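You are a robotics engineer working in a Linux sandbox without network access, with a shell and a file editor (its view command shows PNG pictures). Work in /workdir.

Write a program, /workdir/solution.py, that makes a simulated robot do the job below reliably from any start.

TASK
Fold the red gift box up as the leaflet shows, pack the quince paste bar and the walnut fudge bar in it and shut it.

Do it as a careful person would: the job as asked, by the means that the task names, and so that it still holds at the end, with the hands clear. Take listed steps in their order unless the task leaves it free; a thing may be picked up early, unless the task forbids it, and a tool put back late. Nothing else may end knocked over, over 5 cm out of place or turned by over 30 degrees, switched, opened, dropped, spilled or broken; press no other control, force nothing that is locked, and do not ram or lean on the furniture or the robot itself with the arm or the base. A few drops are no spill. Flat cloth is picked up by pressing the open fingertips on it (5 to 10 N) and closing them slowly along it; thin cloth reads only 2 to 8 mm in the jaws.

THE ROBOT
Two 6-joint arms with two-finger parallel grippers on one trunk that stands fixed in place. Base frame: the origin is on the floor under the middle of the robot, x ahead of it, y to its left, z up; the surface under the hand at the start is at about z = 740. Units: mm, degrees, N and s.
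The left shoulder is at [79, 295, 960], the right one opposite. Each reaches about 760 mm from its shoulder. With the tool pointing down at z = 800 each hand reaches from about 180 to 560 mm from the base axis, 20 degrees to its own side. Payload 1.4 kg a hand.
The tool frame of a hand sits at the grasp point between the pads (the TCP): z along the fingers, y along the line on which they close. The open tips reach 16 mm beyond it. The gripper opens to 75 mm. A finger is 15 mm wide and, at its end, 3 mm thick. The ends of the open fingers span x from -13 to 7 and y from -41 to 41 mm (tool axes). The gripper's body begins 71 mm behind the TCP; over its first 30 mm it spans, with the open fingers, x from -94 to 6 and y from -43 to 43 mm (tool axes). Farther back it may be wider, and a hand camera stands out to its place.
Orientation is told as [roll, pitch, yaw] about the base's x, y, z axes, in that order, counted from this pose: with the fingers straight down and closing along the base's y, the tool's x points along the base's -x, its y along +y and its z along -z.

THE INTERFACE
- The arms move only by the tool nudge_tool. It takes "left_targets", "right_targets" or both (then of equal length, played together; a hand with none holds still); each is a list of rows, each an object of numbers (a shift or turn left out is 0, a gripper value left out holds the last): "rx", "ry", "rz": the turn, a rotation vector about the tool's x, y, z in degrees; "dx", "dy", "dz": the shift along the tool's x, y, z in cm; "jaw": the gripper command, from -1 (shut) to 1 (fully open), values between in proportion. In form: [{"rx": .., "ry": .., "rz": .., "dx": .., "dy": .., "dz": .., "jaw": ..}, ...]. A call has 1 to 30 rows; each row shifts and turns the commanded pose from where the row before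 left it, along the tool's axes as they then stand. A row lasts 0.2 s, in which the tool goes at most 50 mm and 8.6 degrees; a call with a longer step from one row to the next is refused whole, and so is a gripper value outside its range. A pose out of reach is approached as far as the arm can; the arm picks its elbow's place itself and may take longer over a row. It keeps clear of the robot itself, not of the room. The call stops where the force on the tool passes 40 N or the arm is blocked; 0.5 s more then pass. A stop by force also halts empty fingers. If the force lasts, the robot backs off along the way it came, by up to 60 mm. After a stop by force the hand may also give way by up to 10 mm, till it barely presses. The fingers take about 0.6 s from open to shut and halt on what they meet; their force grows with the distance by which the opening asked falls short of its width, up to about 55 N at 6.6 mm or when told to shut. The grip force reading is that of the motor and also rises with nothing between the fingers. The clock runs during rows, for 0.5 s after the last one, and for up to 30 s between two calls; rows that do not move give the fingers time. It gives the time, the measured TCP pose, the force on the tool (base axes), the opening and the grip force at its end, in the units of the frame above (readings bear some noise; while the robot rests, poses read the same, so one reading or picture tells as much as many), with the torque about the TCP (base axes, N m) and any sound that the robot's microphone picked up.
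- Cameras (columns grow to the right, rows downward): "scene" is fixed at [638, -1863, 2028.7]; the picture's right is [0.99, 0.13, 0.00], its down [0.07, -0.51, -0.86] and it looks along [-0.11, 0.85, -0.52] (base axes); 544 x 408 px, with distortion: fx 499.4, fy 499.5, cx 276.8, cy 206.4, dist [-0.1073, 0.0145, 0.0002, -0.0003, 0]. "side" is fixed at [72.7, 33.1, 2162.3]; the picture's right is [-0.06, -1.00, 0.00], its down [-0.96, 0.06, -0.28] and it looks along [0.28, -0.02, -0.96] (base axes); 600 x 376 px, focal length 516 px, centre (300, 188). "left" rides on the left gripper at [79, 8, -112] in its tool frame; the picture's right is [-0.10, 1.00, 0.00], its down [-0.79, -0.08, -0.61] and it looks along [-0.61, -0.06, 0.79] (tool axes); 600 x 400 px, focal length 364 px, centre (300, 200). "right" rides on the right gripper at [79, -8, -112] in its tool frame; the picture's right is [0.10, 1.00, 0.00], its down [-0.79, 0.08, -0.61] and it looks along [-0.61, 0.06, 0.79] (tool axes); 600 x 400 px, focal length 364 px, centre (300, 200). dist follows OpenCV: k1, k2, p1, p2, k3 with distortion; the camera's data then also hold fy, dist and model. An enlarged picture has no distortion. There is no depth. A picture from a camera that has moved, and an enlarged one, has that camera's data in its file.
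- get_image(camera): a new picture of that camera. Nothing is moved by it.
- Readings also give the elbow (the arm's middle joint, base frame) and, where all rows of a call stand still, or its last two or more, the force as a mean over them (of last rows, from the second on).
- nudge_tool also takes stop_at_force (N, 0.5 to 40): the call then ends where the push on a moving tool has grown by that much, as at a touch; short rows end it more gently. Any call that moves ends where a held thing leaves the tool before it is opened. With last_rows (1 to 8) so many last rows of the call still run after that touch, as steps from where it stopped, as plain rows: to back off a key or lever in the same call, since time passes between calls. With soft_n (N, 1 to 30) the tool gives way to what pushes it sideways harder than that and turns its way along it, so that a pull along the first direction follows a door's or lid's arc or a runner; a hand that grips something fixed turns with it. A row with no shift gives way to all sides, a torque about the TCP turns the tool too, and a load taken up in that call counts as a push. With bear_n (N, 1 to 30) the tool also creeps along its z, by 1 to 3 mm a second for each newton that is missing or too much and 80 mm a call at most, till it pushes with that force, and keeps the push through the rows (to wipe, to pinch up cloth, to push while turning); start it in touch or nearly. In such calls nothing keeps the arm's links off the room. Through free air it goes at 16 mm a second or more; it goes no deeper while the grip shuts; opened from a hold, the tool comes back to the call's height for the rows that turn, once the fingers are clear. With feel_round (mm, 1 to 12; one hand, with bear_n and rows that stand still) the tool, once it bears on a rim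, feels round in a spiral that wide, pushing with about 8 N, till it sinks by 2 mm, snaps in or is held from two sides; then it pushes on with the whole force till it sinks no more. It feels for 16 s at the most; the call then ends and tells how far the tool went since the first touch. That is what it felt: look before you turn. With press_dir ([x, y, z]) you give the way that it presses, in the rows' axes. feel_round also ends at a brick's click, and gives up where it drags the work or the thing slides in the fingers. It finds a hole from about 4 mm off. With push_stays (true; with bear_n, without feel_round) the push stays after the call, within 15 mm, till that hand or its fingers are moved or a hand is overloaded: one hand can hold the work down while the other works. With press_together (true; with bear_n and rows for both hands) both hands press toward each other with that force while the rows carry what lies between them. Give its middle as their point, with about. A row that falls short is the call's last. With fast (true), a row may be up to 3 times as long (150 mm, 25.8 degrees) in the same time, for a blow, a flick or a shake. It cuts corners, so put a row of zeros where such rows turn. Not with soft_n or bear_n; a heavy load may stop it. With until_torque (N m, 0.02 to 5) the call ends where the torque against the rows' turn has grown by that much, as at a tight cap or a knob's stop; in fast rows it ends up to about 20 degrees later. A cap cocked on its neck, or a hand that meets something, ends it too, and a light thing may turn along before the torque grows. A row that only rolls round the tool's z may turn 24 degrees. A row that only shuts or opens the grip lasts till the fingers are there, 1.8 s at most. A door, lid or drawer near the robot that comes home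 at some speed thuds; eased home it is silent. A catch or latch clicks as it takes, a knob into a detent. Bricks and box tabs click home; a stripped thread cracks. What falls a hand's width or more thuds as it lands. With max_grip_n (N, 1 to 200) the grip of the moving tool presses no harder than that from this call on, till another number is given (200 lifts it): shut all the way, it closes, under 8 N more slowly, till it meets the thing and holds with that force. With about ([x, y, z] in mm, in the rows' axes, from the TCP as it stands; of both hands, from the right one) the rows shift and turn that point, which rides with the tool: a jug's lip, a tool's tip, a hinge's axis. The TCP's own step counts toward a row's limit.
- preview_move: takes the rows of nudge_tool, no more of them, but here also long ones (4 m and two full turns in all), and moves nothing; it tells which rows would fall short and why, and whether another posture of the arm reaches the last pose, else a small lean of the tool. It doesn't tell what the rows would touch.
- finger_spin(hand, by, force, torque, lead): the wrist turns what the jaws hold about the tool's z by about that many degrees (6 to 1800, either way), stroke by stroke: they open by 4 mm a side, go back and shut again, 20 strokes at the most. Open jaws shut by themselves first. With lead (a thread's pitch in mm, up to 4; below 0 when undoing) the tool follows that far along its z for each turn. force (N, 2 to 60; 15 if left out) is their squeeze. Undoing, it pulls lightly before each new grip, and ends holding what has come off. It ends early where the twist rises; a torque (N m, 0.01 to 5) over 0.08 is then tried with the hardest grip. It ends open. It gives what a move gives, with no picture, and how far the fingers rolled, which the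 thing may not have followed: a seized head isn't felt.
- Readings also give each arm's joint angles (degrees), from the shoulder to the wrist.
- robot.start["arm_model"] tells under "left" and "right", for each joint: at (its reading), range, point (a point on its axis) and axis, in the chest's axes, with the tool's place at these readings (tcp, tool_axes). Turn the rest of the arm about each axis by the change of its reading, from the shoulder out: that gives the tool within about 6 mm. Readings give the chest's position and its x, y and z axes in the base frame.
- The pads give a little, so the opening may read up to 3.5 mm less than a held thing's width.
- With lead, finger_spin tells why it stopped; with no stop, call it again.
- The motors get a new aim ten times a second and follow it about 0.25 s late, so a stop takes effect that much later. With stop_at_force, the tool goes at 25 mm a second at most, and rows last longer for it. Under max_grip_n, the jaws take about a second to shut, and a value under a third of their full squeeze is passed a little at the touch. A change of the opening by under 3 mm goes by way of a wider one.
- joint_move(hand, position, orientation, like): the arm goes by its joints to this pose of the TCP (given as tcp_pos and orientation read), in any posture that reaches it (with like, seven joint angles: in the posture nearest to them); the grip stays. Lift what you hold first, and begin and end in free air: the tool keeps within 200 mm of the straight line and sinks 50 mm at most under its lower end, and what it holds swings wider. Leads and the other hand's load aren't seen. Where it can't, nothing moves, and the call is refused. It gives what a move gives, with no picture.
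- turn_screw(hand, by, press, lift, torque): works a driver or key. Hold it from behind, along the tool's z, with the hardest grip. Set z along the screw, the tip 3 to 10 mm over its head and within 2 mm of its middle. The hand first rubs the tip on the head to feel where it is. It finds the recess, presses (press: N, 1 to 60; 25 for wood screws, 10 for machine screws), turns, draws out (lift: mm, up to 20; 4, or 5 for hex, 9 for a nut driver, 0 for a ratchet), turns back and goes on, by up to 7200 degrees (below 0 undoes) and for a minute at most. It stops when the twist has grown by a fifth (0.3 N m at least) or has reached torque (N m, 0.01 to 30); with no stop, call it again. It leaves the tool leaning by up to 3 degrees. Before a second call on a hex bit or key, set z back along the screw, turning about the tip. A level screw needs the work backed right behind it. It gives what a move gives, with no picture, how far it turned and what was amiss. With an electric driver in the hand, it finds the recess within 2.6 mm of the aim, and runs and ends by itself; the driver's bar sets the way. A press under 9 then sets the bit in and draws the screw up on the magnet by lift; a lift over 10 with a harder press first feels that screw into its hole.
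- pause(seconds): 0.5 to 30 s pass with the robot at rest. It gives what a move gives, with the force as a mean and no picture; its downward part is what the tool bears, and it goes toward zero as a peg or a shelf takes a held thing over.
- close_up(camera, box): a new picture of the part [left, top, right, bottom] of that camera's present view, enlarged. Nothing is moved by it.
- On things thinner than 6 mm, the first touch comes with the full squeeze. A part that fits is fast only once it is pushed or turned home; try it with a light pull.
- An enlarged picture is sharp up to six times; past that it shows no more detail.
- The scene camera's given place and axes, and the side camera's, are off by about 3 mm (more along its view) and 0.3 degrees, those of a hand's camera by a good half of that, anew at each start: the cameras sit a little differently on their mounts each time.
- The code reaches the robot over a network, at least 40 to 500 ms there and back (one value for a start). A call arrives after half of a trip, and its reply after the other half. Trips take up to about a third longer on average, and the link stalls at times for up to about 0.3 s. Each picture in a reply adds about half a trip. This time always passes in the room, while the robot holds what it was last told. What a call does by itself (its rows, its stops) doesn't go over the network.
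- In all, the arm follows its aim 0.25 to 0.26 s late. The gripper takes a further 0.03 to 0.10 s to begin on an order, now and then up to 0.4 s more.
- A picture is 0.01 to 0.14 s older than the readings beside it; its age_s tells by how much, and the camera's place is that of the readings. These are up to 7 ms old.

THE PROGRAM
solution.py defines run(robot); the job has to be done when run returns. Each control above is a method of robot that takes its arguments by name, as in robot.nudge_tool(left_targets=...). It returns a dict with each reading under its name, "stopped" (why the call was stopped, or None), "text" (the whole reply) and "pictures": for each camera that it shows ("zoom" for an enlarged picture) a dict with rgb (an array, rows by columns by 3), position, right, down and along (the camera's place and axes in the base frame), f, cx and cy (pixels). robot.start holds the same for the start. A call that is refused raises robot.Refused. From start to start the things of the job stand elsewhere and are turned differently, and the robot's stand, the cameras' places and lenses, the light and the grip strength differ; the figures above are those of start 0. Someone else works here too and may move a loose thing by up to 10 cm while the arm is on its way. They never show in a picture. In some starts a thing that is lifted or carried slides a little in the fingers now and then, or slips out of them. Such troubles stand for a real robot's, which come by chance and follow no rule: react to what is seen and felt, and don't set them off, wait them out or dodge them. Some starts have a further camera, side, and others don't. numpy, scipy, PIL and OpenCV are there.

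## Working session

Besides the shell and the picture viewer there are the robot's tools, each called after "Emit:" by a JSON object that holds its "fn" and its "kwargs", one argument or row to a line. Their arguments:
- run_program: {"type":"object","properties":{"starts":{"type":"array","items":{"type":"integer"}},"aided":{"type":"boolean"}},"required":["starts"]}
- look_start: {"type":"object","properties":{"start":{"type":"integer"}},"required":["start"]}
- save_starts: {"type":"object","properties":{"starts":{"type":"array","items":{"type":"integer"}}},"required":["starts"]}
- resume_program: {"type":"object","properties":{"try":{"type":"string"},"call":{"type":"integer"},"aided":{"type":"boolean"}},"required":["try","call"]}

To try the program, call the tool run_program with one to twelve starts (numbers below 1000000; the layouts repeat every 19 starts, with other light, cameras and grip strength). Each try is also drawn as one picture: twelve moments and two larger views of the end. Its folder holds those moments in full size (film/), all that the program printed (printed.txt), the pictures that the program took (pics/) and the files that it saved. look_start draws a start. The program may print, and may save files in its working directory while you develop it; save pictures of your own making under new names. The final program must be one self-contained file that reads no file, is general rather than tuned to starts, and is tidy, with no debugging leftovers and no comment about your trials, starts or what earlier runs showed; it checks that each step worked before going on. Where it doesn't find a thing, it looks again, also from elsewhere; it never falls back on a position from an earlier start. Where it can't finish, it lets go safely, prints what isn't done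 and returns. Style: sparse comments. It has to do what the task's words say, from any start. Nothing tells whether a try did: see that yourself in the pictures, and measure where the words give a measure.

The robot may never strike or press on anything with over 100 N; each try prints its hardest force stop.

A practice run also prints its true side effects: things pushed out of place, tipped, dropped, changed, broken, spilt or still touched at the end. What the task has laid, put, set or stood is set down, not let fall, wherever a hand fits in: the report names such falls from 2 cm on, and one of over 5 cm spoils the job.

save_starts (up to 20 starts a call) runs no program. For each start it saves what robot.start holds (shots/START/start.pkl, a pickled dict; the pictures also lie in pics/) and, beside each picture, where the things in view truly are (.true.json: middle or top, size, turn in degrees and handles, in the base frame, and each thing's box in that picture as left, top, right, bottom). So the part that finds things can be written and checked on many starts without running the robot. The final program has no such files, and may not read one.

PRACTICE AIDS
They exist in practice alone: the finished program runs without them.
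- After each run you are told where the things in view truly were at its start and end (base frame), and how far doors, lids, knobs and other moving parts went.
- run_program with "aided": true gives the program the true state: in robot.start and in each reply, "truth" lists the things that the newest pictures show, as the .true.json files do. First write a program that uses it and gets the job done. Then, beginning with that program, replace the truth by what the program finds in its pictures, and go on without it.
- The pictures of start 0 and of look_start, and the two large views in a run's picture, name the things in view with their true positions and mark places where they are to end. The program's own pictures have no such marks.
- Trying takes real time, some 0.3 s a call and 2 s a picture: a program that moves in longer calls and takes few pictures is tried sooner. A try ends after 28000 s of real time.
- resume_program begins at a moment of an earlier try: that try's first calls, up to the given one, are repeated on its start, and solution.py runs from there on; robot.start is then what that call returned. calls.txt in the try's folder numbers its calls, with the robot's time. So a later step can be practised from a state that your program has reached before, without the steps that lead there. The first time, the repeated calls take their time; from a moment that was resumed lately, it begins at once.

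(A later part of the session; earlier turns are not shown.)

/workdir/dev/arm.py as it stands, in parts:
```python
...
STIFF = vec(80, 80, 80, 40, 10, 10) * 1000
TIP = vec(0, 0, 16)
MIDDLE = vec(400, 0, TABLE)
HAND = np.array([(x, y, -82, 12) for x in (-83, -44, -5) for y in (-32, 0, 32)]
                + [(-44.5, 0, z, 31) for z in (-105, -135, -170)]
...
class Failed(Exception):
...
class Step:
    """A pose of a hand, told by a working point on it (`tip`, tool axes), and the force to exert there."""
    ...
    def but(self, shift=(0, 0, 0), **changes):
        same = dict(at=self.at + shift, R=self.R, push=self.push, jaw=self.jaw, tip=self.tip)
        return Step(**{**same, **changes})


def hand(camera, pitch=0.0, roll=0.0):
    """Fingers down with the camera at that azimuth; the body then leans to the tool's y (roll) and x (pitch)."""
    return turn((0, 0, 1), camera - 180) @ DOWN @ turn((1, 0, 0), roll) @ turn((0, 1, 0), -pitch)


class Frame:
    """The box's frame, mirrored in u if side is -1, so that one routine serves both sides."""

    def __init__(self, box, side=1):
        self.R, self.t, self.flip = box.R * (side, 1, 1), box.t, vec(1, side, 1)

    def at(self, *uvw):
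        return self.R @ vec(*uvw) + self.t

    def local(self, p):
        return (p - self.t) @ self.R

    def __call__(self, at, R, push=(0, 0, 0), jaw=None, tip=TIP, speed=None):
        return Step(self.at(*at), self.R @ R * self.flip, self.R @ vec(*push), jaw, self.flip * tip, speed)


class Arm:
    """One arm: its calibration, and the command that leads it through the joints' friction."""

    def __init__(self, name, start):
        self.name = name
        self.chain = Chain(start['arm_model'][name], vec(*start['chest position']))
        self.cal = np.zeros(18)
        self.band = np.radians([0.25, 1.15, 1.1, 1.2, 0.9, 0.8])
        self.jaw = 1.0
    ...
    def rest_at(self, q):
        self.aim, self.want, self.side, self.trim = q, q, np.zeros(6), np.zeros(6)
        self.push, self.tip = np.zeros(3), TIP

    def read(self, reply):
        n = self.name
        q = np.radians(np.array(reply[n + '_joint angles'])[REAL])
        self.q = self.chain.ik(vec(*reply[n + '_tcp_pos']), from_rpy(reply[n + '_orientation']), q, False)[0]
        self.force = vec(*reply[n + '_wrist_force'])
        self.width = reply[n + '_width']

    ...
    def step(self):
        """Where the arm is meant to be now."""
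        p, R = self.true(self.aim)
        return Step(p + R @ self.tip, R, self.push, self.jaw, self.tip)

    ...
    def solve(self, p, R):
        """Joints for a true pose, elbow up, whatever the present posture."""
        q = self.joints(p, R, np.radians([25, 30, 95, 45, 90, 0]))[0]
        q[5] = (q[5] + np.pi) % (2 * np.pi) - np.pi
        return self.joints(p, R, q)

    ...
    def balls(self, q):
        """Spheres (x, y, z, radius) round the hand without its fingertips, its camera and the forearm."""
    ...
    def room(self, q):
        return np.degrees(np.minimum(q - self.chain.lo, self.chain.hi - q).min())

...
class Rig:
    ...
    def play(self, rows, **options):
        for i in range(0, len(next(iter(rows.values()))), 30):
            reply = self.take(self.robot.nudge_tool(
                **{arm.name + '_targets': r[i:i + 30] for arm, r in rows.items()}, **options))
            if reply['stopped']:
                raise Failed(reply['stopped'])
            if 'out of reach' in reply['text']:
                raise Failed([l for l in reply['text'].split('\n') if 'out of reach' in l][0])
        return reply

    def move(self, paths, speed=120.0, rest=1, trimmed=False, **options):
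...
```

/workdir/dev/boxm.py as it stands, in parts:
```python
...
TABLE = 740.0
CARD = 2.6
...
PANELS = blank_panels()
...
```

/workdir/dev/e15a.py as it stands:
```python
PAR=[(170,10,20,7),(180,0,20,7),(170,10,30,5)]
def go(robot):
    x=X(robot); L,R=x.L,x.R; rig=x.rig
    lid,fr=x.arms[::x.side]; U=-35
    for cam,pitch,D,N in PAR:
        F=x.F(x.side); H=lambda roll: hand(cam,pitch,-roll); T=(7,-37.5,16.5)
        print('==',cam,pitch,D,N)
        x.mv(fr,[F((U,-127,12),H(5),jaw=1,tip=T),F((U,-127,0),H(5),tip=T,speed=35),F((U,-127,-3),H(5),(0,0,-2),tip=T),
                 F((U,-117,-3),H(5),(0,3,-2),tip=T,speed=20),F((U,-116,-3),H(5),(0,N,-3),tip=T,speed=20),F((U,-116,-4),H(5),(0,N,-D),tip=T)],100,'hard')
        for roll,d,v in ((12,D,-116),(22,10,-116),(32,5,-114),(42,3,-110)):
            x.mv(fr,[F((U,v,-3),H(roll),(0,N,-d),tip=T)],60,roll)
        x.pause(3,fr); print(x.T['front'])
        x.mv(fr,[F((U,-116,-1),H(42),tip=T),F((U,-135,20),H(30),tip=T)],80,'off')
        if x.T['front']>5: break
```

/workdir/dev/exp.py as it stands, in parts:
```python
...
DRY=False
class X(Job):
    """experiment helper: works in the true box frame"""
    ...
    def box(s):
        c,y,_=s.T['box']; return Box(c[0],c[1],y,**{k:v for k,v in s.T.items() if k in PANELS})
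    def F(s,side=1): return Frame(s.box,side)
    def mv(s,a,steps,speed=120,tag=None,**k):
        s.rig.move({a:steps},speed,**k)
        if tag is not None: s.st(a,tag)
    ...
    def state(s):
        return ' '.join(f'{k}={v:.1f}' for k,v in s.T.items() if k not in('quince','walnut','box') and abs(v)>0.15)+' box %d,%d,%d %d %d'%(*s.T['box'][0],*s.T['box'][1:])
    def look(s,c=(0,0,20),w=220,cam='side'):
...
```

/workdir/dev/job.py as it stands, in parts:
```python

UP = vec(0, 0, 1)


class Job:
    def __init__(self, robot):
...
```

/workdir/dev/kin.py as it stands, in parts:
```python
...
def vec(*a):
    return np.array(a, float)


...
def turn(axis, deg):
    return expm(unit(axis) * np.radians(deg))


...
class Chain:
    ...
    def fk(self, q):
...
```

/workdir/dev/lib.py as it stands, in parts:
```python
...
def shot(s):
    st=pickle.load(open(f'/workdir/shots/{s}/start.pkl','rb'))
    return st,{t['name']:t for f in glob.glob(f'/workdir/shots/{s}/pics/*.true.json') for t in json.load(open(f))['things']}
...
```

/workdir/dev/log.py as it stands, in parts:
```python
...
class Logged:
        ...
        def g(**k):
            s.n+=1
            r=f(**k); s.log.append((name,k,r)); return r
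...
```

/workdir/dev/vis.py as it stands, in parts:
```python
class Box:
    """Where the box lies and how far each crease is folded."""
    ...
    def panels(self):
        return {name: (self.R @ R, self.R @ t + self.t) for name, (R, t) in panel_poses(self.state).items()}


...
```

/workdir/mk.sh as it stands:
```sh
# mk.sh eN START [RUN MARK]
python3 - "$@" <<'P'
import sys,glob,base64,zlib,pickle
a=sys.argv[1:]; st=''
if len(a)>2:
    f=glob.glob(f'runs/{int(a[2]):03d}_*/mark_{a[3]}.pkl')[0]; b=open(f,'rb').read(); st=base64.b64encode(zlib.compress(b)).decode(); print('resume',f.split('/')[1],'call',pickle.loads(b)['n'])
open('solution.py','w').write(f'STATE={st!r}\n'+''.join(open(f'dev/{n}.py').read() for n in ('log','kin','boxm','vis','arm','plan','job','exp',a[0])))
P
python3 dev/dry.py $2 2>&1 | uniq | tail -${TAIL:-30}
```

Emit:
{"fn": "resume_program", "kwargs": {
  "try": "028_start17",
  "call": 42,
  "aided": true
}}

```text
start 17: the program ran to its end; ended at 136 s after 21 calls; force stops 0; side effects: gift box is still touched; picture: runs/033_start17/film.png
truly, at the start (base frame, mm): red gift box middle [458.0, -45.0, 741.0], turned -49.0 degrees; quince paste bar middle [435.0, 341.0, 749.0], turned -130.0 degrees; red gift box inside top [461.0, -43.0, 743.0], turned -49.0 degrees; walnut fudge bar middle [392.0, -300.0, 749.0], turned -36.0 degrees; red gift box left inner wall middle [333.0, 101.0, 741.0], turned to 0.0 degrees (shut 90.0, open 0.0); red gift box left wall top middle [356.0, 74.0, 741.0], turned to 0.0 degrees (shut 90.0, open 0.0); red gift box left front ear middle [322.0, -18.0, 741.0], turned to -0.0 degrees (shut 90.0, open 0.0); red gift box left outer wall middle [379.0, 47.0, 741.0], turned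 to -0.0 degrees (shut 90.0, open 0.0); red gift box left back ear middle [452.0, 93.0, 741.0], turned to 0.0 degrees (shut 90.0, open 0.0); red gift box front wall middle [392.0, -101.0, 741.0], turned to 0.0 degrees (shut 90.0, open 0.0); red gift box left lid wing middle [522.0, 143.0, 741.0], turned to 0.0 degrees (shut 90.0, open 0.0); red gift box back wall middle [524.0, 11.0, 741.0], turned to -0.0 degrees (shut 90.0, open 0.0); red gift box right front ear middle [464.0, -183.0, 741.0], turned to -0.0 degrees (shut 90.0, open 0.0); red gift box lid middle [588.0, 66.0, 741.0], turned to -0.0 degrees (shut 90.0, open 0.0); red gift box right outer wall middle [536.0, -137.0, 741.0], turned to -0.0 degrees (shut 90.0, open 0.0)
truly, at the end (base frame, mm): red gift box middle [444.0, -34.0, 741.0], turned -19.0 degrees; red gift box inside top [445.0, -31.0, 743.0], turned -19.0 degrees; walnut fudge bar middle [392.0, -300.0, 749.0], turned -36.0 degrees; red gift box front wall middle [416.0, -116.0, 742.0], turned to 1.2 degrees (shut 90.0, open 0.0); red gift box back wall middle [472.0, 48.0, 741.0], turned to 0.0 degrees (shut 90.0, open 0.0); red gift box left outer wall middle [329.0, 5.0, 742.0], turned to 0.0 degrees (shut 90.0, open 0.0); red gift box left front ear middle [313.0, -79.0, 742.0], turned to 0.0 degrees (shut 90.0, open 0.0); red gift box left back ear middle [369.0, 82.0, 742.0], turned to 0.0 degrees (shut 90.0, open 0.0); red gift box left wall top middle [296.0, 17.0, 742.0], turned to -0.0 degrees (shut 90.0, open 0.0); red gift box right front ear middle [519.0, -150.0, 742.0], turned to 0.0 degrees (shut 90.0, open 0.0); red gift box right outer wall middle [558.0, -74.0, 741.0], turned to 0.0 degrees (shut 90.0, open 0.0); red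 gift box right back ear middle [574.0, 11.0, 742.0], turned to 0.0 degrees (shut 90.0, open 0.0); red gift box left inner wall middle [262.0, 28.0, 742.0], turned to -0.0 degrees (shut 90.0, open 0.0); red gift box lid middle [500.0, 128.0, 742.0], turned to -0.0 degrees (shut 90.0, open 0.0); red gift box left lid wing middle [404.0, 161.0, 741.0], turned to 0.0 degrees (shut 90.0, open 0.0); red gift box right wall top middle [592.0, -86.0, 742.0], turned to 0.2 degrees (shut 90.0, open 0.0)
truly, parts that move: red gift box left inner wall turns from 90 (shut) to 0 (open) degrees: 0 at the start, 0 to 0 on the way, -0 at the end; red gift box left wall top turns from 90 (shut) to 0 (open) degrees: 0 at the start, 0 to 0 on the way, -0 at the end; red gift box left front ear turns from 90 (shut) to 0 (open) degrees: -0 at the start, -0 to -0 on the way, 0 at the end; red gift box left outer wall turns from 90 (shut) to 0 (open) degrees: -0 at the start, -0 to -0 on the way, 0 at the end; red gift box left back ear turns from 90 (shut) to 0 (open) degrees: 0 at the start, 0 to 0 on the way, 0 at the end; red gift box front wall turns from 90 (shut) to 0 (open) degrees: 0 at the start, 0 to 1.5 on the way, 1.2 at the end; red gift box left lid wing turns from 90 (shut) to 0 (open) degrees: 0 at the start, 0 to 0 on the way, 0 at the end; red gift box back wall turns from 90 (shut) to 0 (open) degrees: -0 at the start, -0 to -0 on the way, 0 at the end
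== 170 10 20 7
hard r 43 tip (-37 -117 -5) err (3 0 1) rot (1 -1 1) F (2 -5 18) w75.2 | topR=0.4 box 444,-34,741 -19 0
12 r 44 tip (-38 -117 -4) err (4 0 1) rot (0 0 0) F (3 -1 16) w75.2 | front=0.3 topR=0.4 box 444,-34,741 -19 0
22 r 45 tip (-37 -117 -2) err (3 0 -1) rot (0 0 0) F (3 -4 8) w75.2 | front=0.6 topR=0.4 box 444,-34,741 -19 0
32 r 46 tip (-37 -116 0) err (3 2 -3) rot (0 0 0) F (2 -4 4) w75.2 | front=0.9 topR=0.4 box 444,-34,741 -19 0
42 r 47 tip (-37 -116 -1) err (3 5 -2) rot (1 -1 0) F (-1 -11 13) w75.2 | front=1.1 topR=0.4 box 444,-34,741 -19 0
 +3s r 48 tip (-37 -116 -1) err (3 5 -2) rot (1 -1 1) F (-1 -11 14) w75.2 | front=1.1 topR=0.4 box 444,-34,741 -19 0
1.1
off r 49 tip (-31 -137 21) err (-2 1 -1) rot (0 0 0) F (1 0 -2) w75.2 | front=1.2 topR=0.4 box 444,-34,741 -19 0
== 180 0 20 7
hard r 50 tip (-36 -117 -5) err (1 1 1) rot (1 -1 0) F (0 -6 16) w75.2 | front=0.6 topR=0.4 box 444,-34,741 -19 0
12 r 51 tip (-37 -117 -4) err (2 1 1) rot (1 0 0) F (3 -1 15) w75.2 | front=0.9 topR=0.4 box 444,-34,741 -19 0
22 r 52 tip (-37 -117 -1) err (2 1 -2) rot (1 -1 0) F (4 -2 7) w75.2 | front=1.2 topR=0.4 box 444,-34,741 -19 0
32 r 53 tip (-37 -117 0) err (2 3 -3) rot (1 -1 0) F (4 -4 4) w75.2 | front=1.2 topR=0.4 box 444,-34,741 -19 0
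42 r 54 tip (-37 -116 -1) err (2 6 -2) rot (1 -1 1) F (1 -8 9) w75.2 | front=1.5 topR=0.4 box 444,-34,741 -19 0
 +3s r 55 tip (-37 -116 -1) err (2 6 -2) rot (1 -1 1) F (1 -9 10) w75.2 | front=1.4 topR=0.4 box 444,-34,741 -19 0
1.4
off r 56 tip (-34 -136 22) err (-1 1 -2) rot (0 0 0) F (1 0 -2) w75.2 | front=1.3 topR=0.4 box 444,-34,741 -19 0
== 170 10 30 5
hard r 57 tip (-39 -118 -7) err (4 2 3) rot (1 -1 0) F (1 -3 26) w75.1 | front=1.1 topR=0.4 box 444,-34,741 -19 0
12 r 58 tip (-41 -119 -7) err (6 3 4) rot (0 -1 0) F (0 0 26) w74.7 | front=1.2 topR=0.4 box 444,-34,741 -19 0
22 r 59 tip (-38 -118 -2) err (3 2 -1) rot (0 0 0) F (2 -1 8) w75.0 | front=1.2 topR=0.4 box 444,-34,741 -19 0
32 r 60 tip (-38 -117 -1) err (3 3 -2) rot (1 0 0) F (1 -5 9) w75.0 | front=1.2 topR=0.4 box 444,-34,741 -19 0
42 r 61 tip (-39 -117 -1) err (4 7 -2) rot (1 -1 1) F (-1 -12 17) w75.0 | front=1.2 topR=0.4 box 444,-34,741 -19 0
 +3s r 62 tip (-38 -118 -1) err (3 8 -2) rot (0 -1 1) F (-1 -12 16) w75.0 | front=1.2 topR=0.4 box 444,-34,741 -19 0
1.2
off r 63 tip (-32 -135 21) err (-3 0 -1) rot (0 0 0) F (0 0 -2) w75.0 | front=1.2 topR=0.4 box 444,-34,741 -19 0
real time 78.2 calls 63
```

```bash
cd /workdir; cat > dev/e15.py <<'E'
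def go(robot):
    x=X(robot); L,R=x.L,x.R; rig=x.rig
    lid,fr=x.arms[::x.side]; U=-35
    def arc(F,r,th,rad,tan,Hh,tip,**k):
        t=np.radians(th); e=vec(0,-np.cos(t),np.sin(t)); n=vec(0,np.sin(t),np.cos(t))
        return F(vec(U,-54.1,1.3)+r*e-1.3*n,Hh,-rad*e+tan*n,tip=tip,**k)
    for cam,pitch,r0,r1,N in PAR:
        F=x.F(x.side); H=lambda roll: hand(cam,pitch,-roll); T=(0,-37.5,16.5)
        print('==',cam,pitch,r0,r1,N)
        x.mv(fr,[F((U,-127,12),H(r0),jaw=1,tip=T),F((U,-127,0),H(r0),tip=T,speed=35),F((U,-127,-3),H(r0),(0,0,-3),tip=T),
                 F((U,-117,-3),H(r0),(0,4,-3),tip=T,speed=20),F((U,-116,-4),H(r0),(0,N,-12),tip=T),
                 F((U,-116,-3),H(20),(0,N,-6),tip=T),F((U,-116,-1),H(35),(0,N,-1),tip=T),F((U,-116,1),H(35),(0,0,0),tip=T),F((U,-127,3),H(30),tip=T)],100,'scoop')
        x.mv(fr,[F((U,-127,2),H(r1),tip=T),F((U,-127,-3),H(r1),(0,0,-3),tip=T,speed=35),F((U,-117,-3),H(r1),(0,4,-3),tip=T,speed=20),F((U,-116,-3),H(r1),(0,N,-1),tip=T)],100,'in')
        x.mv(fr,[arc(F,62,th,N,th/4.5,H(r1+th/2),T) for th in (3,8)],30,8)
        if x.T['front']>4 or DRY:
            x.mv(fr,[arc(F,62,th,N,min(5,th/4.5),H(r1+th/2),T) for th in (12,20,30,42)],50,42)
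        x.mv(fr,[arc(F,65,x.T['front']*.6,0,0,H(20),T),F((U,-135,30),H(15),tip=T)],80,'off')
        if x.T['front']>5: break
E
(echo 'PAR=[(180,0,8,12,7)]*3'; cat dev/e15.py) > dev/e15a.py;  sh mk.sh e15a 17 28 held
```

```text
resume 028_start17 call 42
== 180 0 8 12 7
sim time 37.699999999999996
```

Emit:
{"fn": "resume_program", "kwargs": {
  "try": "028_start17",
  "call": 42,
  "aided": true
}}

```text
start 17: the program ran to its end; ended at 106 s after 5 calls; force stops 0; side effects: gift box is still touched; picture: runs/034_start17/film.png
truly, at the start (base frame, mm): red gift box middle [458.0, -45.0, 741.0], turned -49.0 degrees; quince paste bar middle [435.0, 341.0, 749.0], turned -130.0 degrees; red gift box inside top [461.0, -43.0, 743.0], turned -49.0 degrees; walnut fudge bar middle [392.0, -300.0, 749.0], turned -36.0 degrees; red gift box left inner wall middle [333.0, 101.0, 741.0], turned to 0.0 degrees (shut 90.0, open 0.0); red gift box left wall top middle [356.0, 74.0, 741.0], turned to 0.0 degrees (shut 90.0, open 0.0); red gift box left front ear middle [322.0, -18.0, 741.0], turned to -0.0 degrees (shut 90.0, open 0.0); red gift box left outer wall middle [379.0, 47.0, 741.0], turned to -0.0 degrees (shut 90.0, open 0.0); red gift box left back ear middle [452.0, 93.0, 741.0], turned to 0.0 degrees (shut 90.0, open 0.0); red gift box front wall middle [392.0, -101.0, 741.0], turned to 0.0 degrees (shut 90.0, open 0.0); red gift box left lid wing middle [522.0, 143.0, 741.0], turned to 0.0 degrees (shut 90.0, open 0.0); red gift box back wall middle [524.0, 11.0, 741.0], turned to -0.0 degrees (shut 90.0, open 0.0); red gift box right front ear middle [464.0, -183.0, 741.0], turned to -0.0 degrees (shut 90.0, open 0.0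); red gift box lid middle [588.0, 66.0, 741.0], turned to -0.0 degrees (shut 90.0, open 0.0); red gift box right outer wall middle [536.0, -137.0, 741.0], turned to -0.0 degrees (shut 90.0, open 0.0)
truly, at the end (base frame, mm): red gift box middle [444.0, -34.0, 741.0], turned -19.0 degrees; red gift box inside top [445.0, -30.0, 743.0], turned -19.0 degrees; walnut fudge bar middle [392.0, -300.0, 749.0], turned -36.0 degrees; red gift box front wall middle [416.0, -114.0, 750.0], turned to 15.7 degrees (shut 90.0, open 0.0); red gift box back wall middle [472.0, 48.0, 741.0], turned to 0.0 degrees (shut 90.0, open 0.0); red gift box left outer wall middle [329.0, 5.0, 741.0], turned to 0.0 degrees (shut 90.0, open 0.0); red gift box left front ear middle [313.0, -78.0, 750.0], turned to 0.0 degrees (shut 90.0, open 0.0); red gift box left back ear middle [369.0, 82.0, 742.0], turned to 0.0 degrees (shut 90.0, open 0.0); red gift box left wall top middle [295.0, 17.0, 742.0], turned to 0.0 degrees (shut 90.0, open 0.0); red gift box right front ear middle [519.0, -149.0, 750.0], turned to 0.0 degrees (shut 90.0, open 0.0); red gift box right outer wall middle [558.0, -74.0, 741.0], turned to 0.0 degrees (shut 90.0, open 0.0); red gift box right back ear middle [574.0, 11.0, 742.0], turned to 0.0 degrees (shut 90.0, open 0.0); red gift box left inner wall middle [262.0, 29.0, 742.0], turned to -0.0 degrees (shut 90.0, open 0.0); red gift box lid middle [500.0, 128.0, 742.0], turned to -0.0 degrees (shut 90.0, open 0.0); red gift box left lid wing middle [404.0, 161.0, 742.0], turned to 0.0 degrees (shut 90.0, open 0.0); red gift box right wall top middle [592.0, -85.0, 742.0], turned to 0.2 degrees (shut 90.0, open 0.0)
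truly, parts that move: red gift box left inner wall turns from 90 (shut) to 0 (open) degrees: 0 at the start, 0 to 0 on the way, -0 at the end; red gift box left wall top turns from 90 (shut) to 0 (open) degrees: 0 at the start, 0 to 0 on the way, 0 at the end; red gift box left front ear turns from 90 (shut) to 0 (open) degrees: -0 at the start, -0 to -0 on the way, 0 at the end; red gift box left outer wall turns from 90 (shut) to 0 (open) degrees: -0 at the start, -0 to -0 on the way, 0 at the end; red gift box left back ear turns from 90 (shut) to 0 (open) degrees: 0 at the start, 0 to 0 on the way, 0 at the end; red gift box front wall turns from 90 (shut) to 0 (open) degrees: 0 at the start, 0 to 40.7 on the way, 15.7 at the end; red gift box left lid wing turns from 90 (shut) to 0 (open) degrees: 0 at the start, 0 to 0 on the way, 0 at the end; red gift box back wall turns from 90 (shut) to 0 (open) degrees: -0 at the start, -0 to -0 on the way, 0 at the end
== 180 0 8 12 7
scoop r 43 tip (-35 -130 2) err (1 2 1) rot (0 -1 0) F (1 0 -2) w75.2 | front=0.9 topR=0.4 box 444,-34,741 -19 0
in r 44 tip (-38 -117 -1) err (4 0 -2) rot (1 -1 0) F (-1 -7 0) w75.2 | front=0.9 topR=0.4 box 444,-34,741 -19 0
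8 r 45 tip (-39 -116 9) err (5 -1 0) rot (0 -1 0) F (4 -2 -3) w75.2 | front=8.6 topR=0.4 box 444,-34,741 -19 0
42 r 46 tip (-40 -101 41) err (6 -1 1) rot (0 -1 -1) F (4 -2 -2) w75.2 | front=40.7 topR=0.4 box 444,-34,741 -19 0
off r 47 tip (-31 -136 39) err (-3 0 -9) rot (0 1 0) F (-3 -2 0) w75.2 | front=15.7 topR=0.4 box 444,-34,741 -19 0
real time 22.7 calls 47
```

```bash
cd /workdir
cat dev/e11.py dev/e12.py dev/e13.py; cat dev/sheet.py dev/lib.py
```

```text
def go(robot):
    x=X(robot); L,R=x.L,x.R; rig=x.rig
    x.look((0,-80,0),170)
    F=x.F(1); H=hand(0,42,-5); T=(7,0,16.5)
    x.go(L,x.F(-1)((70,-125,70),hand(0,0,11),jaw=1,tip=(7,37.5,16.5)))
    x.go(R,F((65,-5,50),H,jaw=-1,tip=T)); x.mv(R,[F((65,-5,2),H,tip=T),F((65,-5,2),H,(0,0,-20),tip=T)],60,'press')
    def arc(F,r,th,rad,tan,Hh,tip,**k):
        t=np.radians(th); e=vec(0,-np.cos(t),np.sin(t)); n=vec(0,np.sin(t),np.cos(t))
        return F(vec(70,-54.1,1.3)+r*e-1.3*n,Hh,-rad*e+tan*n,tip=tip,**k)
    for pitch,roll,N,speed in ((0,6,8,60),(0,6,8,60),(0,3,10,100),(0,10,10,100),(0,6,12,100)):
        F=x.F(-1); Hh=hand(0,pitch,roll); T=(0,37.5,16.5)
        print('==',pitch,roll,N,speed)
        x.mv(L,[F((70,-124,30),Hh,jaw=1,tip=T),F((70,-124,0),Hh,tip=T),F((70,-124,-3),Hh,(0,0,-5),tip=T)],70,'down')
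        x.mv(L,[F((70,-119,-3),Hh,(0,3,-5),tip=T),F((70,-116,-3),Hh,(0,N,-5),tip=T)],40,'in')
        if abs(x.box().local(L.point())[1])>105:
            x.mv(L,[arc(F,65,th,N,min(6,th/4),Hh,T) for th in (3,10,20,30)]+[arc(F,65,42,N*.5,6,Hh,T)],speed,'up')
        x.mv(L,[arc(F,65,20,0,0,Hh,T),F((70,-135,30),Hh,tip=T)],80,'off')
        if x.T['front']>8: break
    else:
        if not DRY: return
    x.mark('lifted')
    for top in (60,75,90,105,117,125):
        F=x.F(-1); Hh=hand(0,20,40); T=(7,-3,16); th0=max(12,x.T['front']-6)
        x.mv(L,[arc(F,85,th0,0,0,Hh,T,jaw=-1),arc(F,55,th0,0,0,Hh,T)],80)
        x.mv(L,[arc(F,55,th,0,min(7,(th-th0)/4),Hh,T) for th in np.linspace(th0,top,6)[1:]],60,top)
        if top==117: x.pause(5,L); x.look((0,-50,0),200,'scene')
        x.mv(L,[arc(F,55,top-20,0,1,Hh,T),arc(F,55,top-40,0,0,Hh,T),arc(F,85,max(15,top-60),0,0,Hh,T)],80,'   released')
    x.pause(10,L); x.st(R); x.mark('front')
def go(robot):
    x=X(robot); L,R=x.L,x.R; rig=x.rig
    x.look((-100,0,0),170)
    F=x.F(1); T=(7,0,16.5); H=hand(0,40,0)
    x.mv(R,[R.step().but((0,0,70))]); x.go(R,F((75,0,50),H,jaw=-1,tip=T))
    x.mv(R,[F((75,0,2),H,tip=T),F((75,0,-1),H,(0,0,-15),tip=T)],60,'press')
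    F=x.F(-1); T=(0,3,16)
    def arc(r,th,tan=0,**k):
        t=np.radians(th); e=vec(np.cos(t),0,np.sin(t)); n=vec(-np.sin(t),0,np.cos(t))
        return F(vec(88.3,0,1.3)+r*e-1.3*n,hand(-90,15,-45),tan*n,tip=T,**k)
    x.mv(L,[arc(160,25,jaw=-1),arc(150,9),arc(150,3,speed=40)],80); x.mv(L,[arc(125,4)],40,'under')
    x.mv(L,[arc(118,10,1),arc(110,20,2),arc(100,30,2),arc(85,50,2),arc(58,62,2)],60,'up')
    th0=62
    for top,hold in ((90,0),(90,0),(90,5),(90,15),(90,30),(125,0),(125,10),(125,30),(150,0),(150,15),(172,0)):
        x.mv(L,[arc(55,th,3) for th in np.linspace(th0,top,5)[1:]],90,top)
        if hold: x.pause(hold,L)
        th0=top*.3
        x.mv(L,[arc(55+max(0,70-th)*.8,th) for th in np.linspace(top,th0,5)[1:]],120,'   released')
    x.pause(30,L); x.st(R)
def go(robot):
    x=X(robot); L,R=x.L,x.R; rig=x.rig
    x.survey(); x.mark('cal')
    box=x.box; Xs=RIM@box.R[0]+box['x']; x.near,x.far=Xs.min()+35,Xs.max()+15
    x.side=1 if box.R[1,1]>0 else -1
    goal=Box(np.clip(425,x.near+60,x.far-235),-30*x.side,-90+80*x.side)
    for k in range(3):
        if remaining(x.box,goal)<40: break
        pair,end=plan_slide(x.arms,x.box,goal,x.near,x.far); print(pair,end.state)
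        x.slide(pair,end)
        if DRY: x.T['box']=([end['x'],end['y'],741],end['yaw'],0)
    x.mark('S')
    lid,fr=x.arms[::x.side]; F=x.F(x.side); H=hand(180,10,38); T=(0,-3,16.5); U=-25
    rig.swing({lid:F((U,0,50),H,jaw=-1,tip=T),fr:F((U,-125,60),hand(180,0,-8),jaw=1)})
    x.mv(lid,[F((U,0,12),H,tip=T),F((U,0,0),H,tip=T,speed=35),F((U,0,-3),H,(0,0,-18),tip=T)],100,'press')
    x.mark('held')
    def arc(F,r,th,rad,tan,Hh,tip,**k):
        t=np.radians(th); e=vec(0,-np.cos(t),np.sin(t)); n=vec(0,np.sin(t),np.cos(t))
        return F(vec(U,-54.1,1.3)+r*e-1.3*n,Hh,-rad*e+tan*n,tip=tip,**k)
    for roll,D,N in ((8,7,7),(8,7,7),(16,7,7),(16,7,9),(24,7,9)):
        F=x.F(x.side); Hh=hand(180,0,-roll); T=(0,-37.5,16.5)
        print('==',roll,D,N)
        x.mv(fr,[F((U,-124,12),Hh,jaw=1,tip=T),F((U,-124,0),Hh,tip=T,speed=35),F((U,-124,-4),Hh,(0,0,-D),tip=T)],100,'down')
        for n in (3,N*.7,N,N+2):
            x.mv(fr,[F((U,-120+n/2,-4),Hh,(0,n,-D),tip=T)],40,'in %d'%n)
            if x.box.local(fr.point())[1]>-110 and not DRY: break
        else:
            x.mv(fr,[arc(F,63,th,N,min(6,th/4),Hh,T) for th in (3,10,20,30)]+[arc(F,65,42,N*.5,6,Hh,T)],60,'up')
        x.mv(fr,[arc(F,65,20,0,0,Hh,T),F((U,-135,30),Hh,tip=T)],80,'off')
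        if x.T['front']>8: break
    x.mark('lifted')
import pickle,sys,numpy as np,cv2
def load(run):
    import glob
    return pickle.load(open(glob.glob(f'/workdir/runs/{int(run):03d}_*')[0]+'/log.pkl','rb'))
def pics(log):
    return [(i,c,p) for i,(n,k,r) in enumerate(log) if i for c,p in r.get('pictures',{}).items()]
def sheet(items,name,cols=3,size=(600,400),gain=1.0):
    rows=(len(items)+cols-1)//cols
    W=np.zeros((rows*size[1],cols*size[0],3),'u1')
    for j,(t,im) in enumerate(items):
        s=min(size[0]/im.shape[1],size[1]/im.shape[0]); im=cv2.resize(im,None,fx=s,fy=s,interpolation=cv2.INTER_AREA)[:size[1],:size[0]]
        im=np.clip(im*float(gain),0,255).astype('u1')
        cv2.putText(im,str(t),(4,16),0,.55,(0,255,255),2)
        W[j//cols*size[1]:j//cols*size[1]+im.shape[0],j%cols*size[0]:j%cols*size[0]+im.shape[1]]=im
    cv2.imwrite(f'/workdir/pics/{name}.png',W[...,::-1])
if __name__=='__main__':
    log=load(sys.argv[1]); P=pics(log)
    sel=eval('P['+sys.argv[2]+']') if len(sys.argv)>2 else P
    cols=int(sys.argv[3]) if len(sys.argv)>3 else 3
    w=int(sys.argv[4]) if len(sys.argv)>4 else 600
    sheet([(f'{i} {c}',p['rgb']) for i,c,p in sel],'s',cols,(w,w*2//3),1.2); print(len(P))
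import sys,pickle,json,glob,time
sys.path.insert(0,'/workdir/dev'); import sheet
for _f in ('kin','boxm','vis','arm','plan'): exec(compile(open(f'/workdir/dev/{_f}.py').read(),_f,'exec'))
np.set_printoptions(precision=1,suppress=True,linewidth=170)
def shot(s):
    st=pickle.load(open(f'/workdir/shots/{s}/start.pkl','rb'))
    return st,{t['name']:t for f in glob.glob(f'/workdir/shots/{s}/pics/*.true.json') for t in json.load(open(f))['things']}
def overlay(view,box,shift=None):
    im=view.rgb.copy()
    for n,(R,t) in box.panels().items():
        x=view.project(np.array([(u,v,CARD/2) for u,v in PANELS[n][3]])@R.T+t,shift)
        cv2.polylines(im,[np.int32(np.clip(x-.5,-2e4,2e4)*8)],True,(0,255,0),1,cv2.LINE_AA,3)
    return im
```

View /workdir/pics/leaf.png

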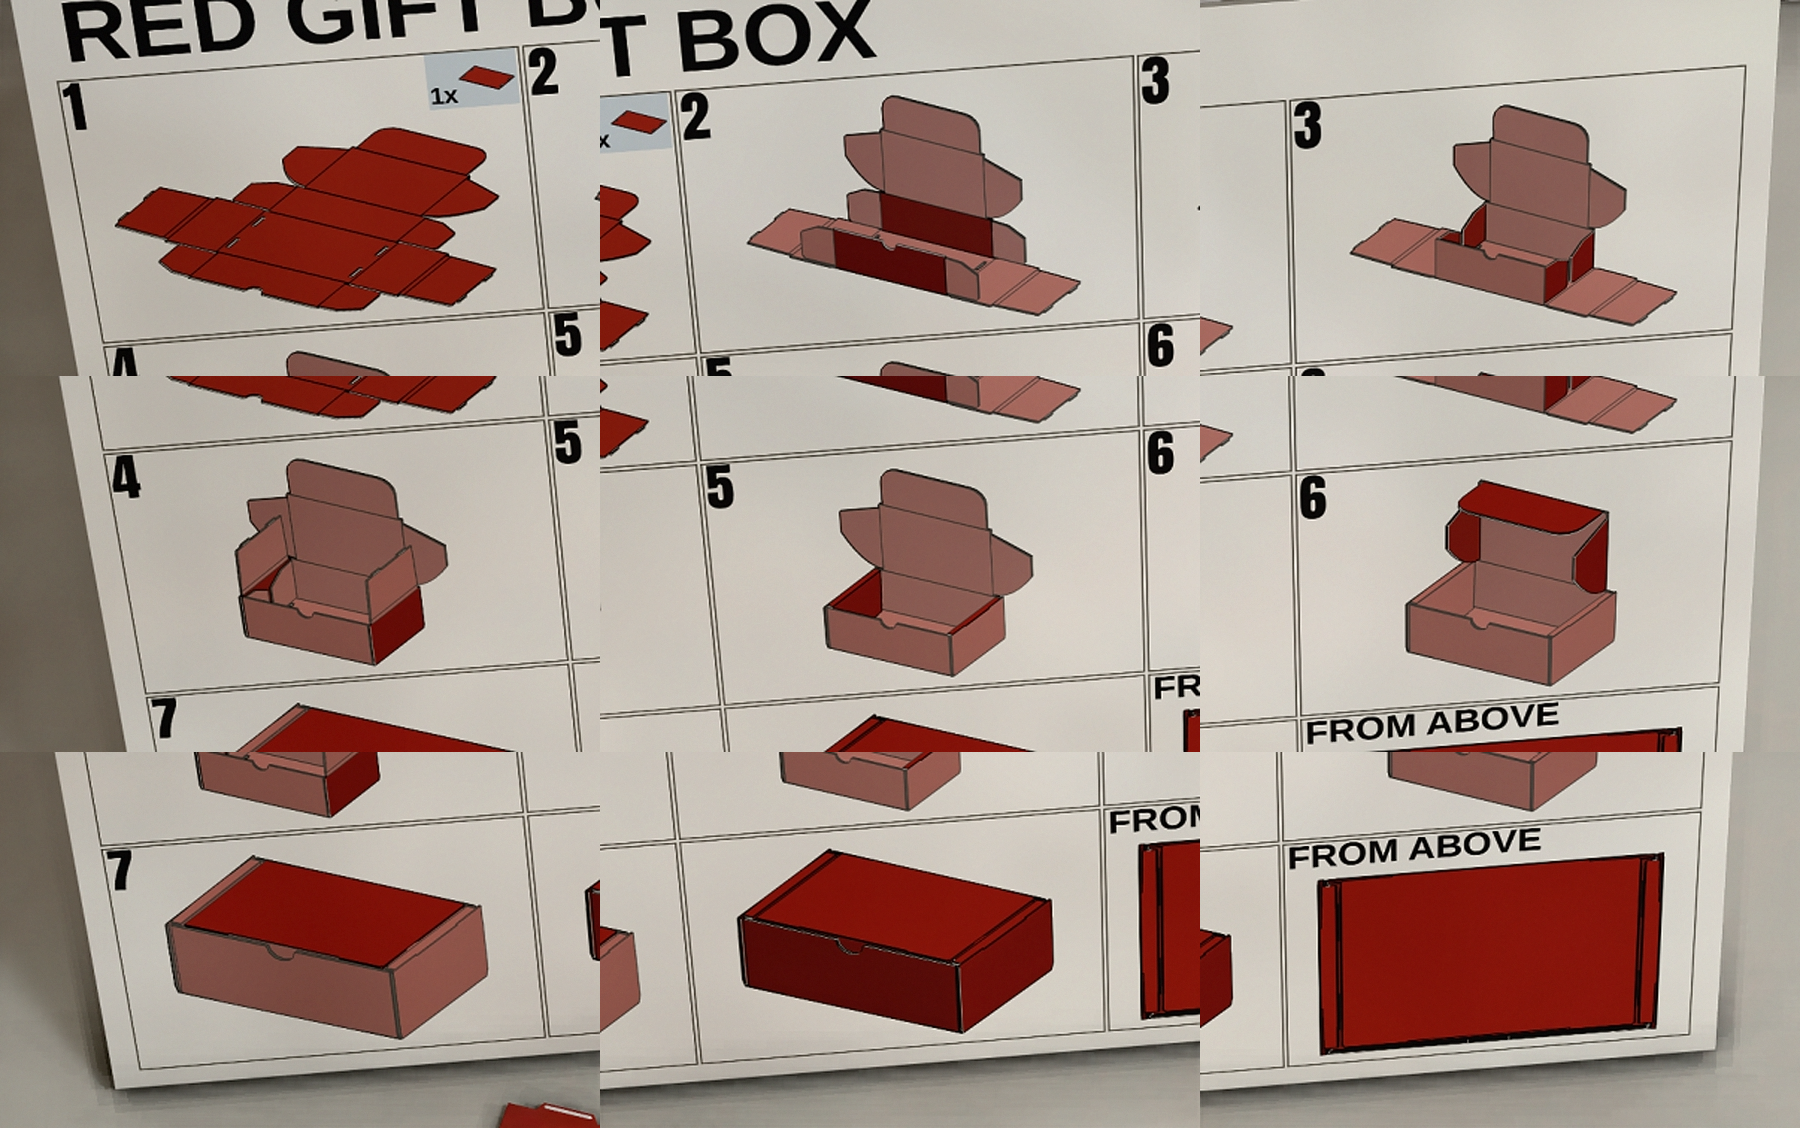

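```bash
cd /workdir; python3 - <<'E'
s=open('dev/arm.py').read()
a=s.index('class Frame:'); b=s.index('class Arm:')
s=s[:a]+'''class Frame:
    """Axes that lie in the box's plane. They may be mirrored, so that one routine serves both sides."""

    def __init__(self, box, first=(1, 0), second=(0, 1), origin=(0, 0)):
        self.R, self.t = box.R @ np.c_[(*first, 0), (*second, 0), UP], box.at(*origin)
        self.flip = vec(1, round(np.linalg.det(self.R)), 1)

    def at(self, *xyz):
        return self.R @ vec(*xyz) + self.t

    def local(self, p):
        return (p - self.t) @ self.R

    def __call__(self, at, R, push=(0, 0, 0), jaw=None, tip=TIP, speed=None):
        return Step(self.at(*at), self.R @ R * self.flip, self.R @ vec(*push), jaw, self.flip * tip, speed)

    def under(self, x, radius, angle, R, inward=0.0, normal=0.0, **more):
        """A step on the outside of a panel that is raised by `angle` about the first axis."""
        c, s = np.cos(np.radians(angle)), np.sin(np.radians(angle))
        out, n = vec(0, -c, s), vec(0, s, c)
        return self(vec(x, 0, CARD / 2) + radius * out - CARD / 2 * n, R, normal * n - inward * out, **more)


'''+s[b:]
s=s.replace("TIP = vec(0, 0, 16)\n","TIP = vec(0, 0, 16)\nUP = vec(0, 0, 1)\n")
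s=s.replace('''            if reply['stopped']:
                raise Failed(reply['stopped'])
''','''            if reply['stopped']:
                for arm in self.arms:
                    arm.sent = arm.chain.fk(arm.q)[:2]
                    arm.rest_at(arm.q)
                raise Failed(reply['stopped'])
''')
open('dev/arm.py','w').write(s)
s=open('dev/job.py').read().replace('UP = vec(0, 0, 1)\n\n\n','')
open('dev/job.py','w').write(s)
s=open('dev/exp.py').read().replace('return Frame(s.box,side)','return Frame(s.box,(side,0))').replace('{k}={v:.1f}','{k}={v:.0f}').replace('abs(v)>0.15','abs(v)>0.6')
open('dev/exp.py','w').write(s)
E
cat > dev/geo.py <<'E'
"""dev only: hand point cloud, clearances, drawings"""
from scipy.spatial import cKDTree
def hand_cloud(jaw):
    h=(jaw+1)*18.75; P=[]; L=[]
    for z in np.r_[np.arange(16.5,-20,-2.5),np.arange(-20,-72,-5)]:
        x0=np.interp(z,[-71,-52,-42,-25,15],[-94,-90,-60,-40,-7]); t=np.interp(z,[-50,-38,-10,16.5],[30,25,10,3])
        for s in (1,-1):
            for x in np.linspace(x0,7,2+int((7-x0)/4)):
                for y in (h,h+t): P.append((x,s*y,z)); L.append('tip' if z>0 else 'fing')
            for y in np.linspace(h,h+t,2+int(t/4)):
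                for x in (x0,7): P.append((x,s*y,z)); L.append('tip' if z>0 else 'fing')
    for x in np.linspace(-94,6,16):
        for y in np.linspace(-43,43,14):
            for z in np.linspace(-101,-71,5):
                if x in(-94,6) or abs(y)==43 or z in(-101,-71): P.append((x,y,z)); L.append('body')
    for z in np.arange(-101,-200,-7):
        for a in np.arange(0,6.28,.25): P.append((-44.5+31*np.cos(a),31*np.sin(a),z)); L.append('wrist')
    for c,r,l in (((79,0,-112),24,'cam'),((40,0,-118),9,'cam'),((20,0,-121),9,'cam'),((55,0,-116),9,'cam')):
        for p in SPH: P.append(np.array(c)+r*p); L.append(l)
    return np.array(P),np.array(L)
_i=np.arange(120)+.5; _z=1-2*_i/120; SPH=np.c_[np.sqrt(1-_z**2)*np.cos(_i*2.39996),np.sqrt(1-_z**2)*np.sin(_i*2.39996),_z]
_HC={}
def cloud(step,jaw=None,arm=None):
    jaw=round(step.jaw if jaw is None else jaw,1)
    if jaw not in _HC: _HC[jaw]=hand_cloud(jaw)
    P,L=_HC[jaw]; P=P@step.R.T+step.p
    if arm is not None:
        q,m=arm.solve(step.p,step.R)
        if m>1 or arm.room(q)<3: print('   REACH',round(m),np.degrees(q).round())
        B=arm.balls(q)[-7:]; P=np.vstack([P]+[b[:3]+b[3]*SPH for b in B]); L=np.r_[L,['arm']*(7*120)]
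    return P,L
def panel_dist(P,name,R,t):
    l=(P-t)@R; o=np.array(PANELS[name][3],float); a=o; d=np.roll(o,-1,0)-o
    s=np.clip(((l[:,None,:2]-a)*d).sum(2)/(d*d).sum(1),0,1); e=np.linalg.norm(l[:,None,:2]-a-s[...,None]*d,axis=2).min(1)
    y=l[:,1:2]; cr=((a[:,1]>y)!=(a[:,1]+d[:,1]>y))&(l[:,0:1]<a[:,0]+(y-a[:,1])*d[:,0]/np.where(d[:,1]==0,1e-9,d[:,1]))
    ins=cr.sum(1)%2==1; w=l[:,2]-CARD/2
    return np.hypot(np.where(ins,0,e),np.maximum(abs(w)-CARD/2,0)),ins,w
def clear(box,*items,lim=12,tag=''):
    """items: (step, jaw, arm)"""
    out=[]; C=[cloud(*i) for i in items]
    for k,(P,L) in enumerate(C):
        for name,(R,t) in box.panels().items():
            d,ins,w=panel_dist(P,name,R,t); i=d.argmin()
            if d[i]<lim:
                m=ins&(abs(w)<25); deep=min(w[m].max(),-w[m].min()) if d[i]<1.5 and m.any() else 0
                out.append(f'{k}:{name}/{L[i]} {d[i]:.0f}'+(f'(deep {deep:.0f})' if deep>0 else ''))
        m=L!='tip'; i=P[m,2].argmin()
        if P[m,2][i]-TABLE<lim-4: out.append(f'{k}:table/{L[m][i]} {P[m,2][i]-TABLE:.0f}')
    if len(C)==2:
        d,j=cKDTree(C[0][0]).query(C[1][0]); i=d.argmin()
        if d[i]<40: out.append(f'HANDS {C[0][1][j[i]]}/{C[1][1][i]} {d[i]:.0f}')
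    print(tag,'|',', '.join(out))
def draw(box,*items,views=((0,0),(90,0),(0,90)),size=420,span=420,c=(0,0,90),tag=''):
    C=[cloud(*i)[0] for i in items]; ims=[]
    for az,el in views:
        E=box.R@turn((0,0,1),az)@turn((1,0,0),-el); im=np.full((size,size,3),255,'u1')
        pr=lambda P:np.int32(((P-box.at(*c))@E)[:,[0,2]]*(1,-1)*size/span+size/2)
        for P,col in zip(C,((0,0,200),(0,140,0))):
            for x,y in pr(P):
                if 0<=x<size and 0<=y<size: im[y,x]=col
        for n,(R,t) in box.panels().items():
            cv2.polylines(im,[pr(np.array([(u,v,CARD/2) for u,v in PANELS[n][3]])@R.T+t)],True,(220,0,0),1)
        cv2.putText(im,str(tag),(4,16),0,.5,(0,0,0),1); ims.append(im)
    return np.hstack(ims)
def show(rows): cv2.imwrite('/workdir/pics/g.png',np.vstack(rows)[...,::-1])
E
sed -i "s/('kin','boxm','vis','arm','plan')/('kin','boxm','vis','arm','plan','geo')/" dev/lib.py
cat > dev/t19.py <<'E'
from lib import *
st,T=shot(17); L,R=Arm('left',st),Arm('right',st)
b=Box(430,-30,-10); F=Frame(b); Ff=Frame(b,(1,0),(0,1),(0,-54.1)); Fb=Frame(b,(1,0),(0,-1),(0,54.1)); U=-30
hold=(F((U,0,2.6),hand(180,10,38),tip=(0,-3,16.5)),-1,L)
for th,r,roll,jaw in ((8,63,16,1),(25,62,35,1),(45,50,45,1),(70,50,45,0.4),(100,50,45,-.1),(110,50,45,-.1)):
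    clear(b.but(front=th),hold,(Ff.under(U,r,th,hand(180,0,-roll),tip=(0,-(jaw+1)*18.75,16.5)),jaw,R),tag=th)
for roll in (25,30,35):
  for v in (0,15):
    hold=(F((U,v,2.6),hand(180,10,-roll),tip=(0,3,16.5)),-1,R)
    clear(b.but(front=55,back=110,lid=5),hold,(Fb.under(U,50,110,hand(180,10,-45),tip=(0,3,16.5)),-1,L),tag=(roll,v))
for th,roll in ((40,60),(50,60),(55,55),(70,50)):
    clear(b.but(front=55,back=th,lid=5),hold,(Fb.under(U,50,th,hand(180,10,-roll),tip=(0,3,16.5)),-1,L),tag=('b',th,roll))
print('tuck edge'); clear(b,hold,(Fb.under(U,229,0,hand(180,0,-8),tip=(0,-37.5,16.5)),1,L))
for roll in (55,60,65,70):
    clear(b.but(front=140,back=140,lid=5),(Ff.under(U,46,140,hand(180,0,-roll),tip=(0,3,16.5)),-1,R),(Fb.under(U,46,140,hand(180,10,-25),tip=(0,3,16.5)),-1,L),tag=('sq',roll))
up=dict(front=84,back=84,lid=5)
for yaw,x,y in((-10,430,-30),(-50,415,-15),(-90,400,0)):
  for arm in (L,R):
    for cam in (180,0):
      for u in (-50,50):
        b=Box(x,y,yaw,**up); s=Frame(b)((u,-59,45),hand(cam,15 if cam==180 else -10,0)); q,m=arm.solve(s.p,s.R)
        if m<1 and arm.room(q)>0: clear(b,(s,0,arm),tag=(yaw,arm.name,cam,u,np.degrees(q).round()),lim=30)
E
python3 dev/t19.py
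```

```text
8 | 0:base/tip 0(deep 3), 1:front/tip 0(deep 1)
25 | 0:base/tip 0(deep 3), 1:front/tip 0
45 | 0:base/tip 0(deep 3), 1:front/tip 0
70 | 0:base/tip 0(deep 3), 1:front/tip 0
100 | 0:base/tip 0(deep 3), 1:front/tip 0
110 | 0:base/tip 0(deep 3), 1:front/tip 0, HANDS fing/tip 31
(25, 0) | 0:base/tip 0(deep 2), 0:tuck/arm 0(deep 12), 1:back/tip 0, 1:lid/tip 11
(25, 15) | 0:base/tip 0(deep 2), 0:lid/body 0, 0:tuck/arm 0(deep 24), 1:back/tip 0, 1:lid/tip 11, HANDS fing/tip 26
(30, 0) | 0:base/tip 0(deep 3), 0:front/body 5, 0:tuck/arm 3, 1:back/tip 0, 1:lid/tip 11
(30, 15) | 0:base/tip 0(deep 3), 0:lid/body 7, 0:tuck/arm 0(deep 10), 1:back/tip 0, 1:lid/tip 11, HANDS fing/tip 30
(35, 0) | 0:base/tip 0(deep 3), 0:front/body 0(deep 1), 1:back/tip 0, 1:lid/tip 11
(35, 15) | 0:base/tip 0(deep 3), 0:front/body 10, 0:tuck/arm 6, 1:back/tip 0, 1:lid/tip 11, HANDS fing/tip 34
('b', 40, 60) | 0:base/tip 0(deep 3), 0:front/body 10, 1:back/tip 0(deep 0), 1:lid/tip 0(deep 17), 1:tuck/body 0(deep 9), 1:wingL/cam 9
('b', 50, 60) | 0:base/tip 0(deep 3), 0:front/body 10, 1:back/tip 0, 1:lid/body 0(deep 0), 1:tuck/body 9
('b', 55, 55) | 0:base/tip 0(deep 3), 0:front/body 10, 1:back/tip 0, 1:lid/body 0(deep 0), 1:tuck/body 9
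('b', 70, 50) | 0:base/tip 0(deep 3), 0:front/body 10, 1:back/tip 0, 1:lid/tip 4
tuck edge
 | 0:base/tip 0(deep 3), 1:lid/tip 8, 1:tuck/tip 0(deep 1)
('sq', 55) | 0:front/tip 0(deep 0), 0:lid/fing 0(deep 17), 0:tuck/wrist 0(deep 21), 1:back/tip 0, HANDS tip/tip 39
('sq', 60) | 0:front/tip 0(deep 1), 0:lid/fing 1(deep 9), 0:tuck/body 0(deep 9), 1:back/tip 0, HANDS tip/tip 39
('sq', 65) | 0:front/tip 0(deep 1), 0:lid/body 0, 0:tuck/body 0(deep 1), 1:back/tip 0, HANDS tip/tip 39
('sq', 70) | 0:front/tip 0(deep 2), 0:lid/body 6, 0:tuck/body 6, 1:back/tip 0, HANDS tip/tip 39
(-10, 'left', 180, -50, array([ 51.,  53.,  68.,  48., 100.,  40.])) | 0:front/fing 16, 0:fearL/fing 27
(-10, 'right', 180, -50, array([ 36.,  31., 107.,  32., 101.,  45.])) | 0:front/fing 16, 0:fearL/fing 27
(-10, 'right', 180, 50, array([27., 45., 83., 40., 99., 36.])) | 0:front/fing 16, 0:fearR/fing 25
(-50, 'left', 180, -50, array([49., 37., 97., 31., 90., -1.])) | 0:front/fing 16, 0:fearL/fing 27
(-50, 'left', 180, 50, array([49., 60., 55., 50., 90., -1.])) | 0:front/fing 16, 0:fearR/fing 25
(-50, 'right', 180, -50, array([ 46.,  37.,  95.,  49., 105.,  97.])) | 0:front/fing 16, 0:fearL/fing 27
(-50, 'right', 180, 50, array([ 32.,  37.,  97.,  44., 105.,  82.])) | 0:front/fing 16, 0:fearR/fing 25
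(-50, 'right', 0, -50, array([ 56.,  42.,  91.,  49., 100., -74.])) | 0:front/fing 16, 0:fearL/fing 16
(-50, 'right', 0, 50, array([ 42.,  38.,  98.,  44., 100., -88.])) | 0:front/fing 16
(-90, 'left', 180, -50, array([ 41.,  30., 108.,  32.,  79., -48.])) | 0:front/fing 16, 0:fearL/fing 27
(-90, 'left', 180, 50, array([ 51.,  43.,  85.,  39.,  81., -38.])) | 0:front/fing 16, 0:fearR/fing 25
(-90, 'right', 0, -50, array([ 57.,  70.,  38.,  80.,  95., -33.])) | 0:front/fing 16, 0:fearL/fing 16
(-90, 'right', 0, 50, array([ 49.,  47.,  83.,  58.,  97., -40.])) | 0:front/fing 16
```

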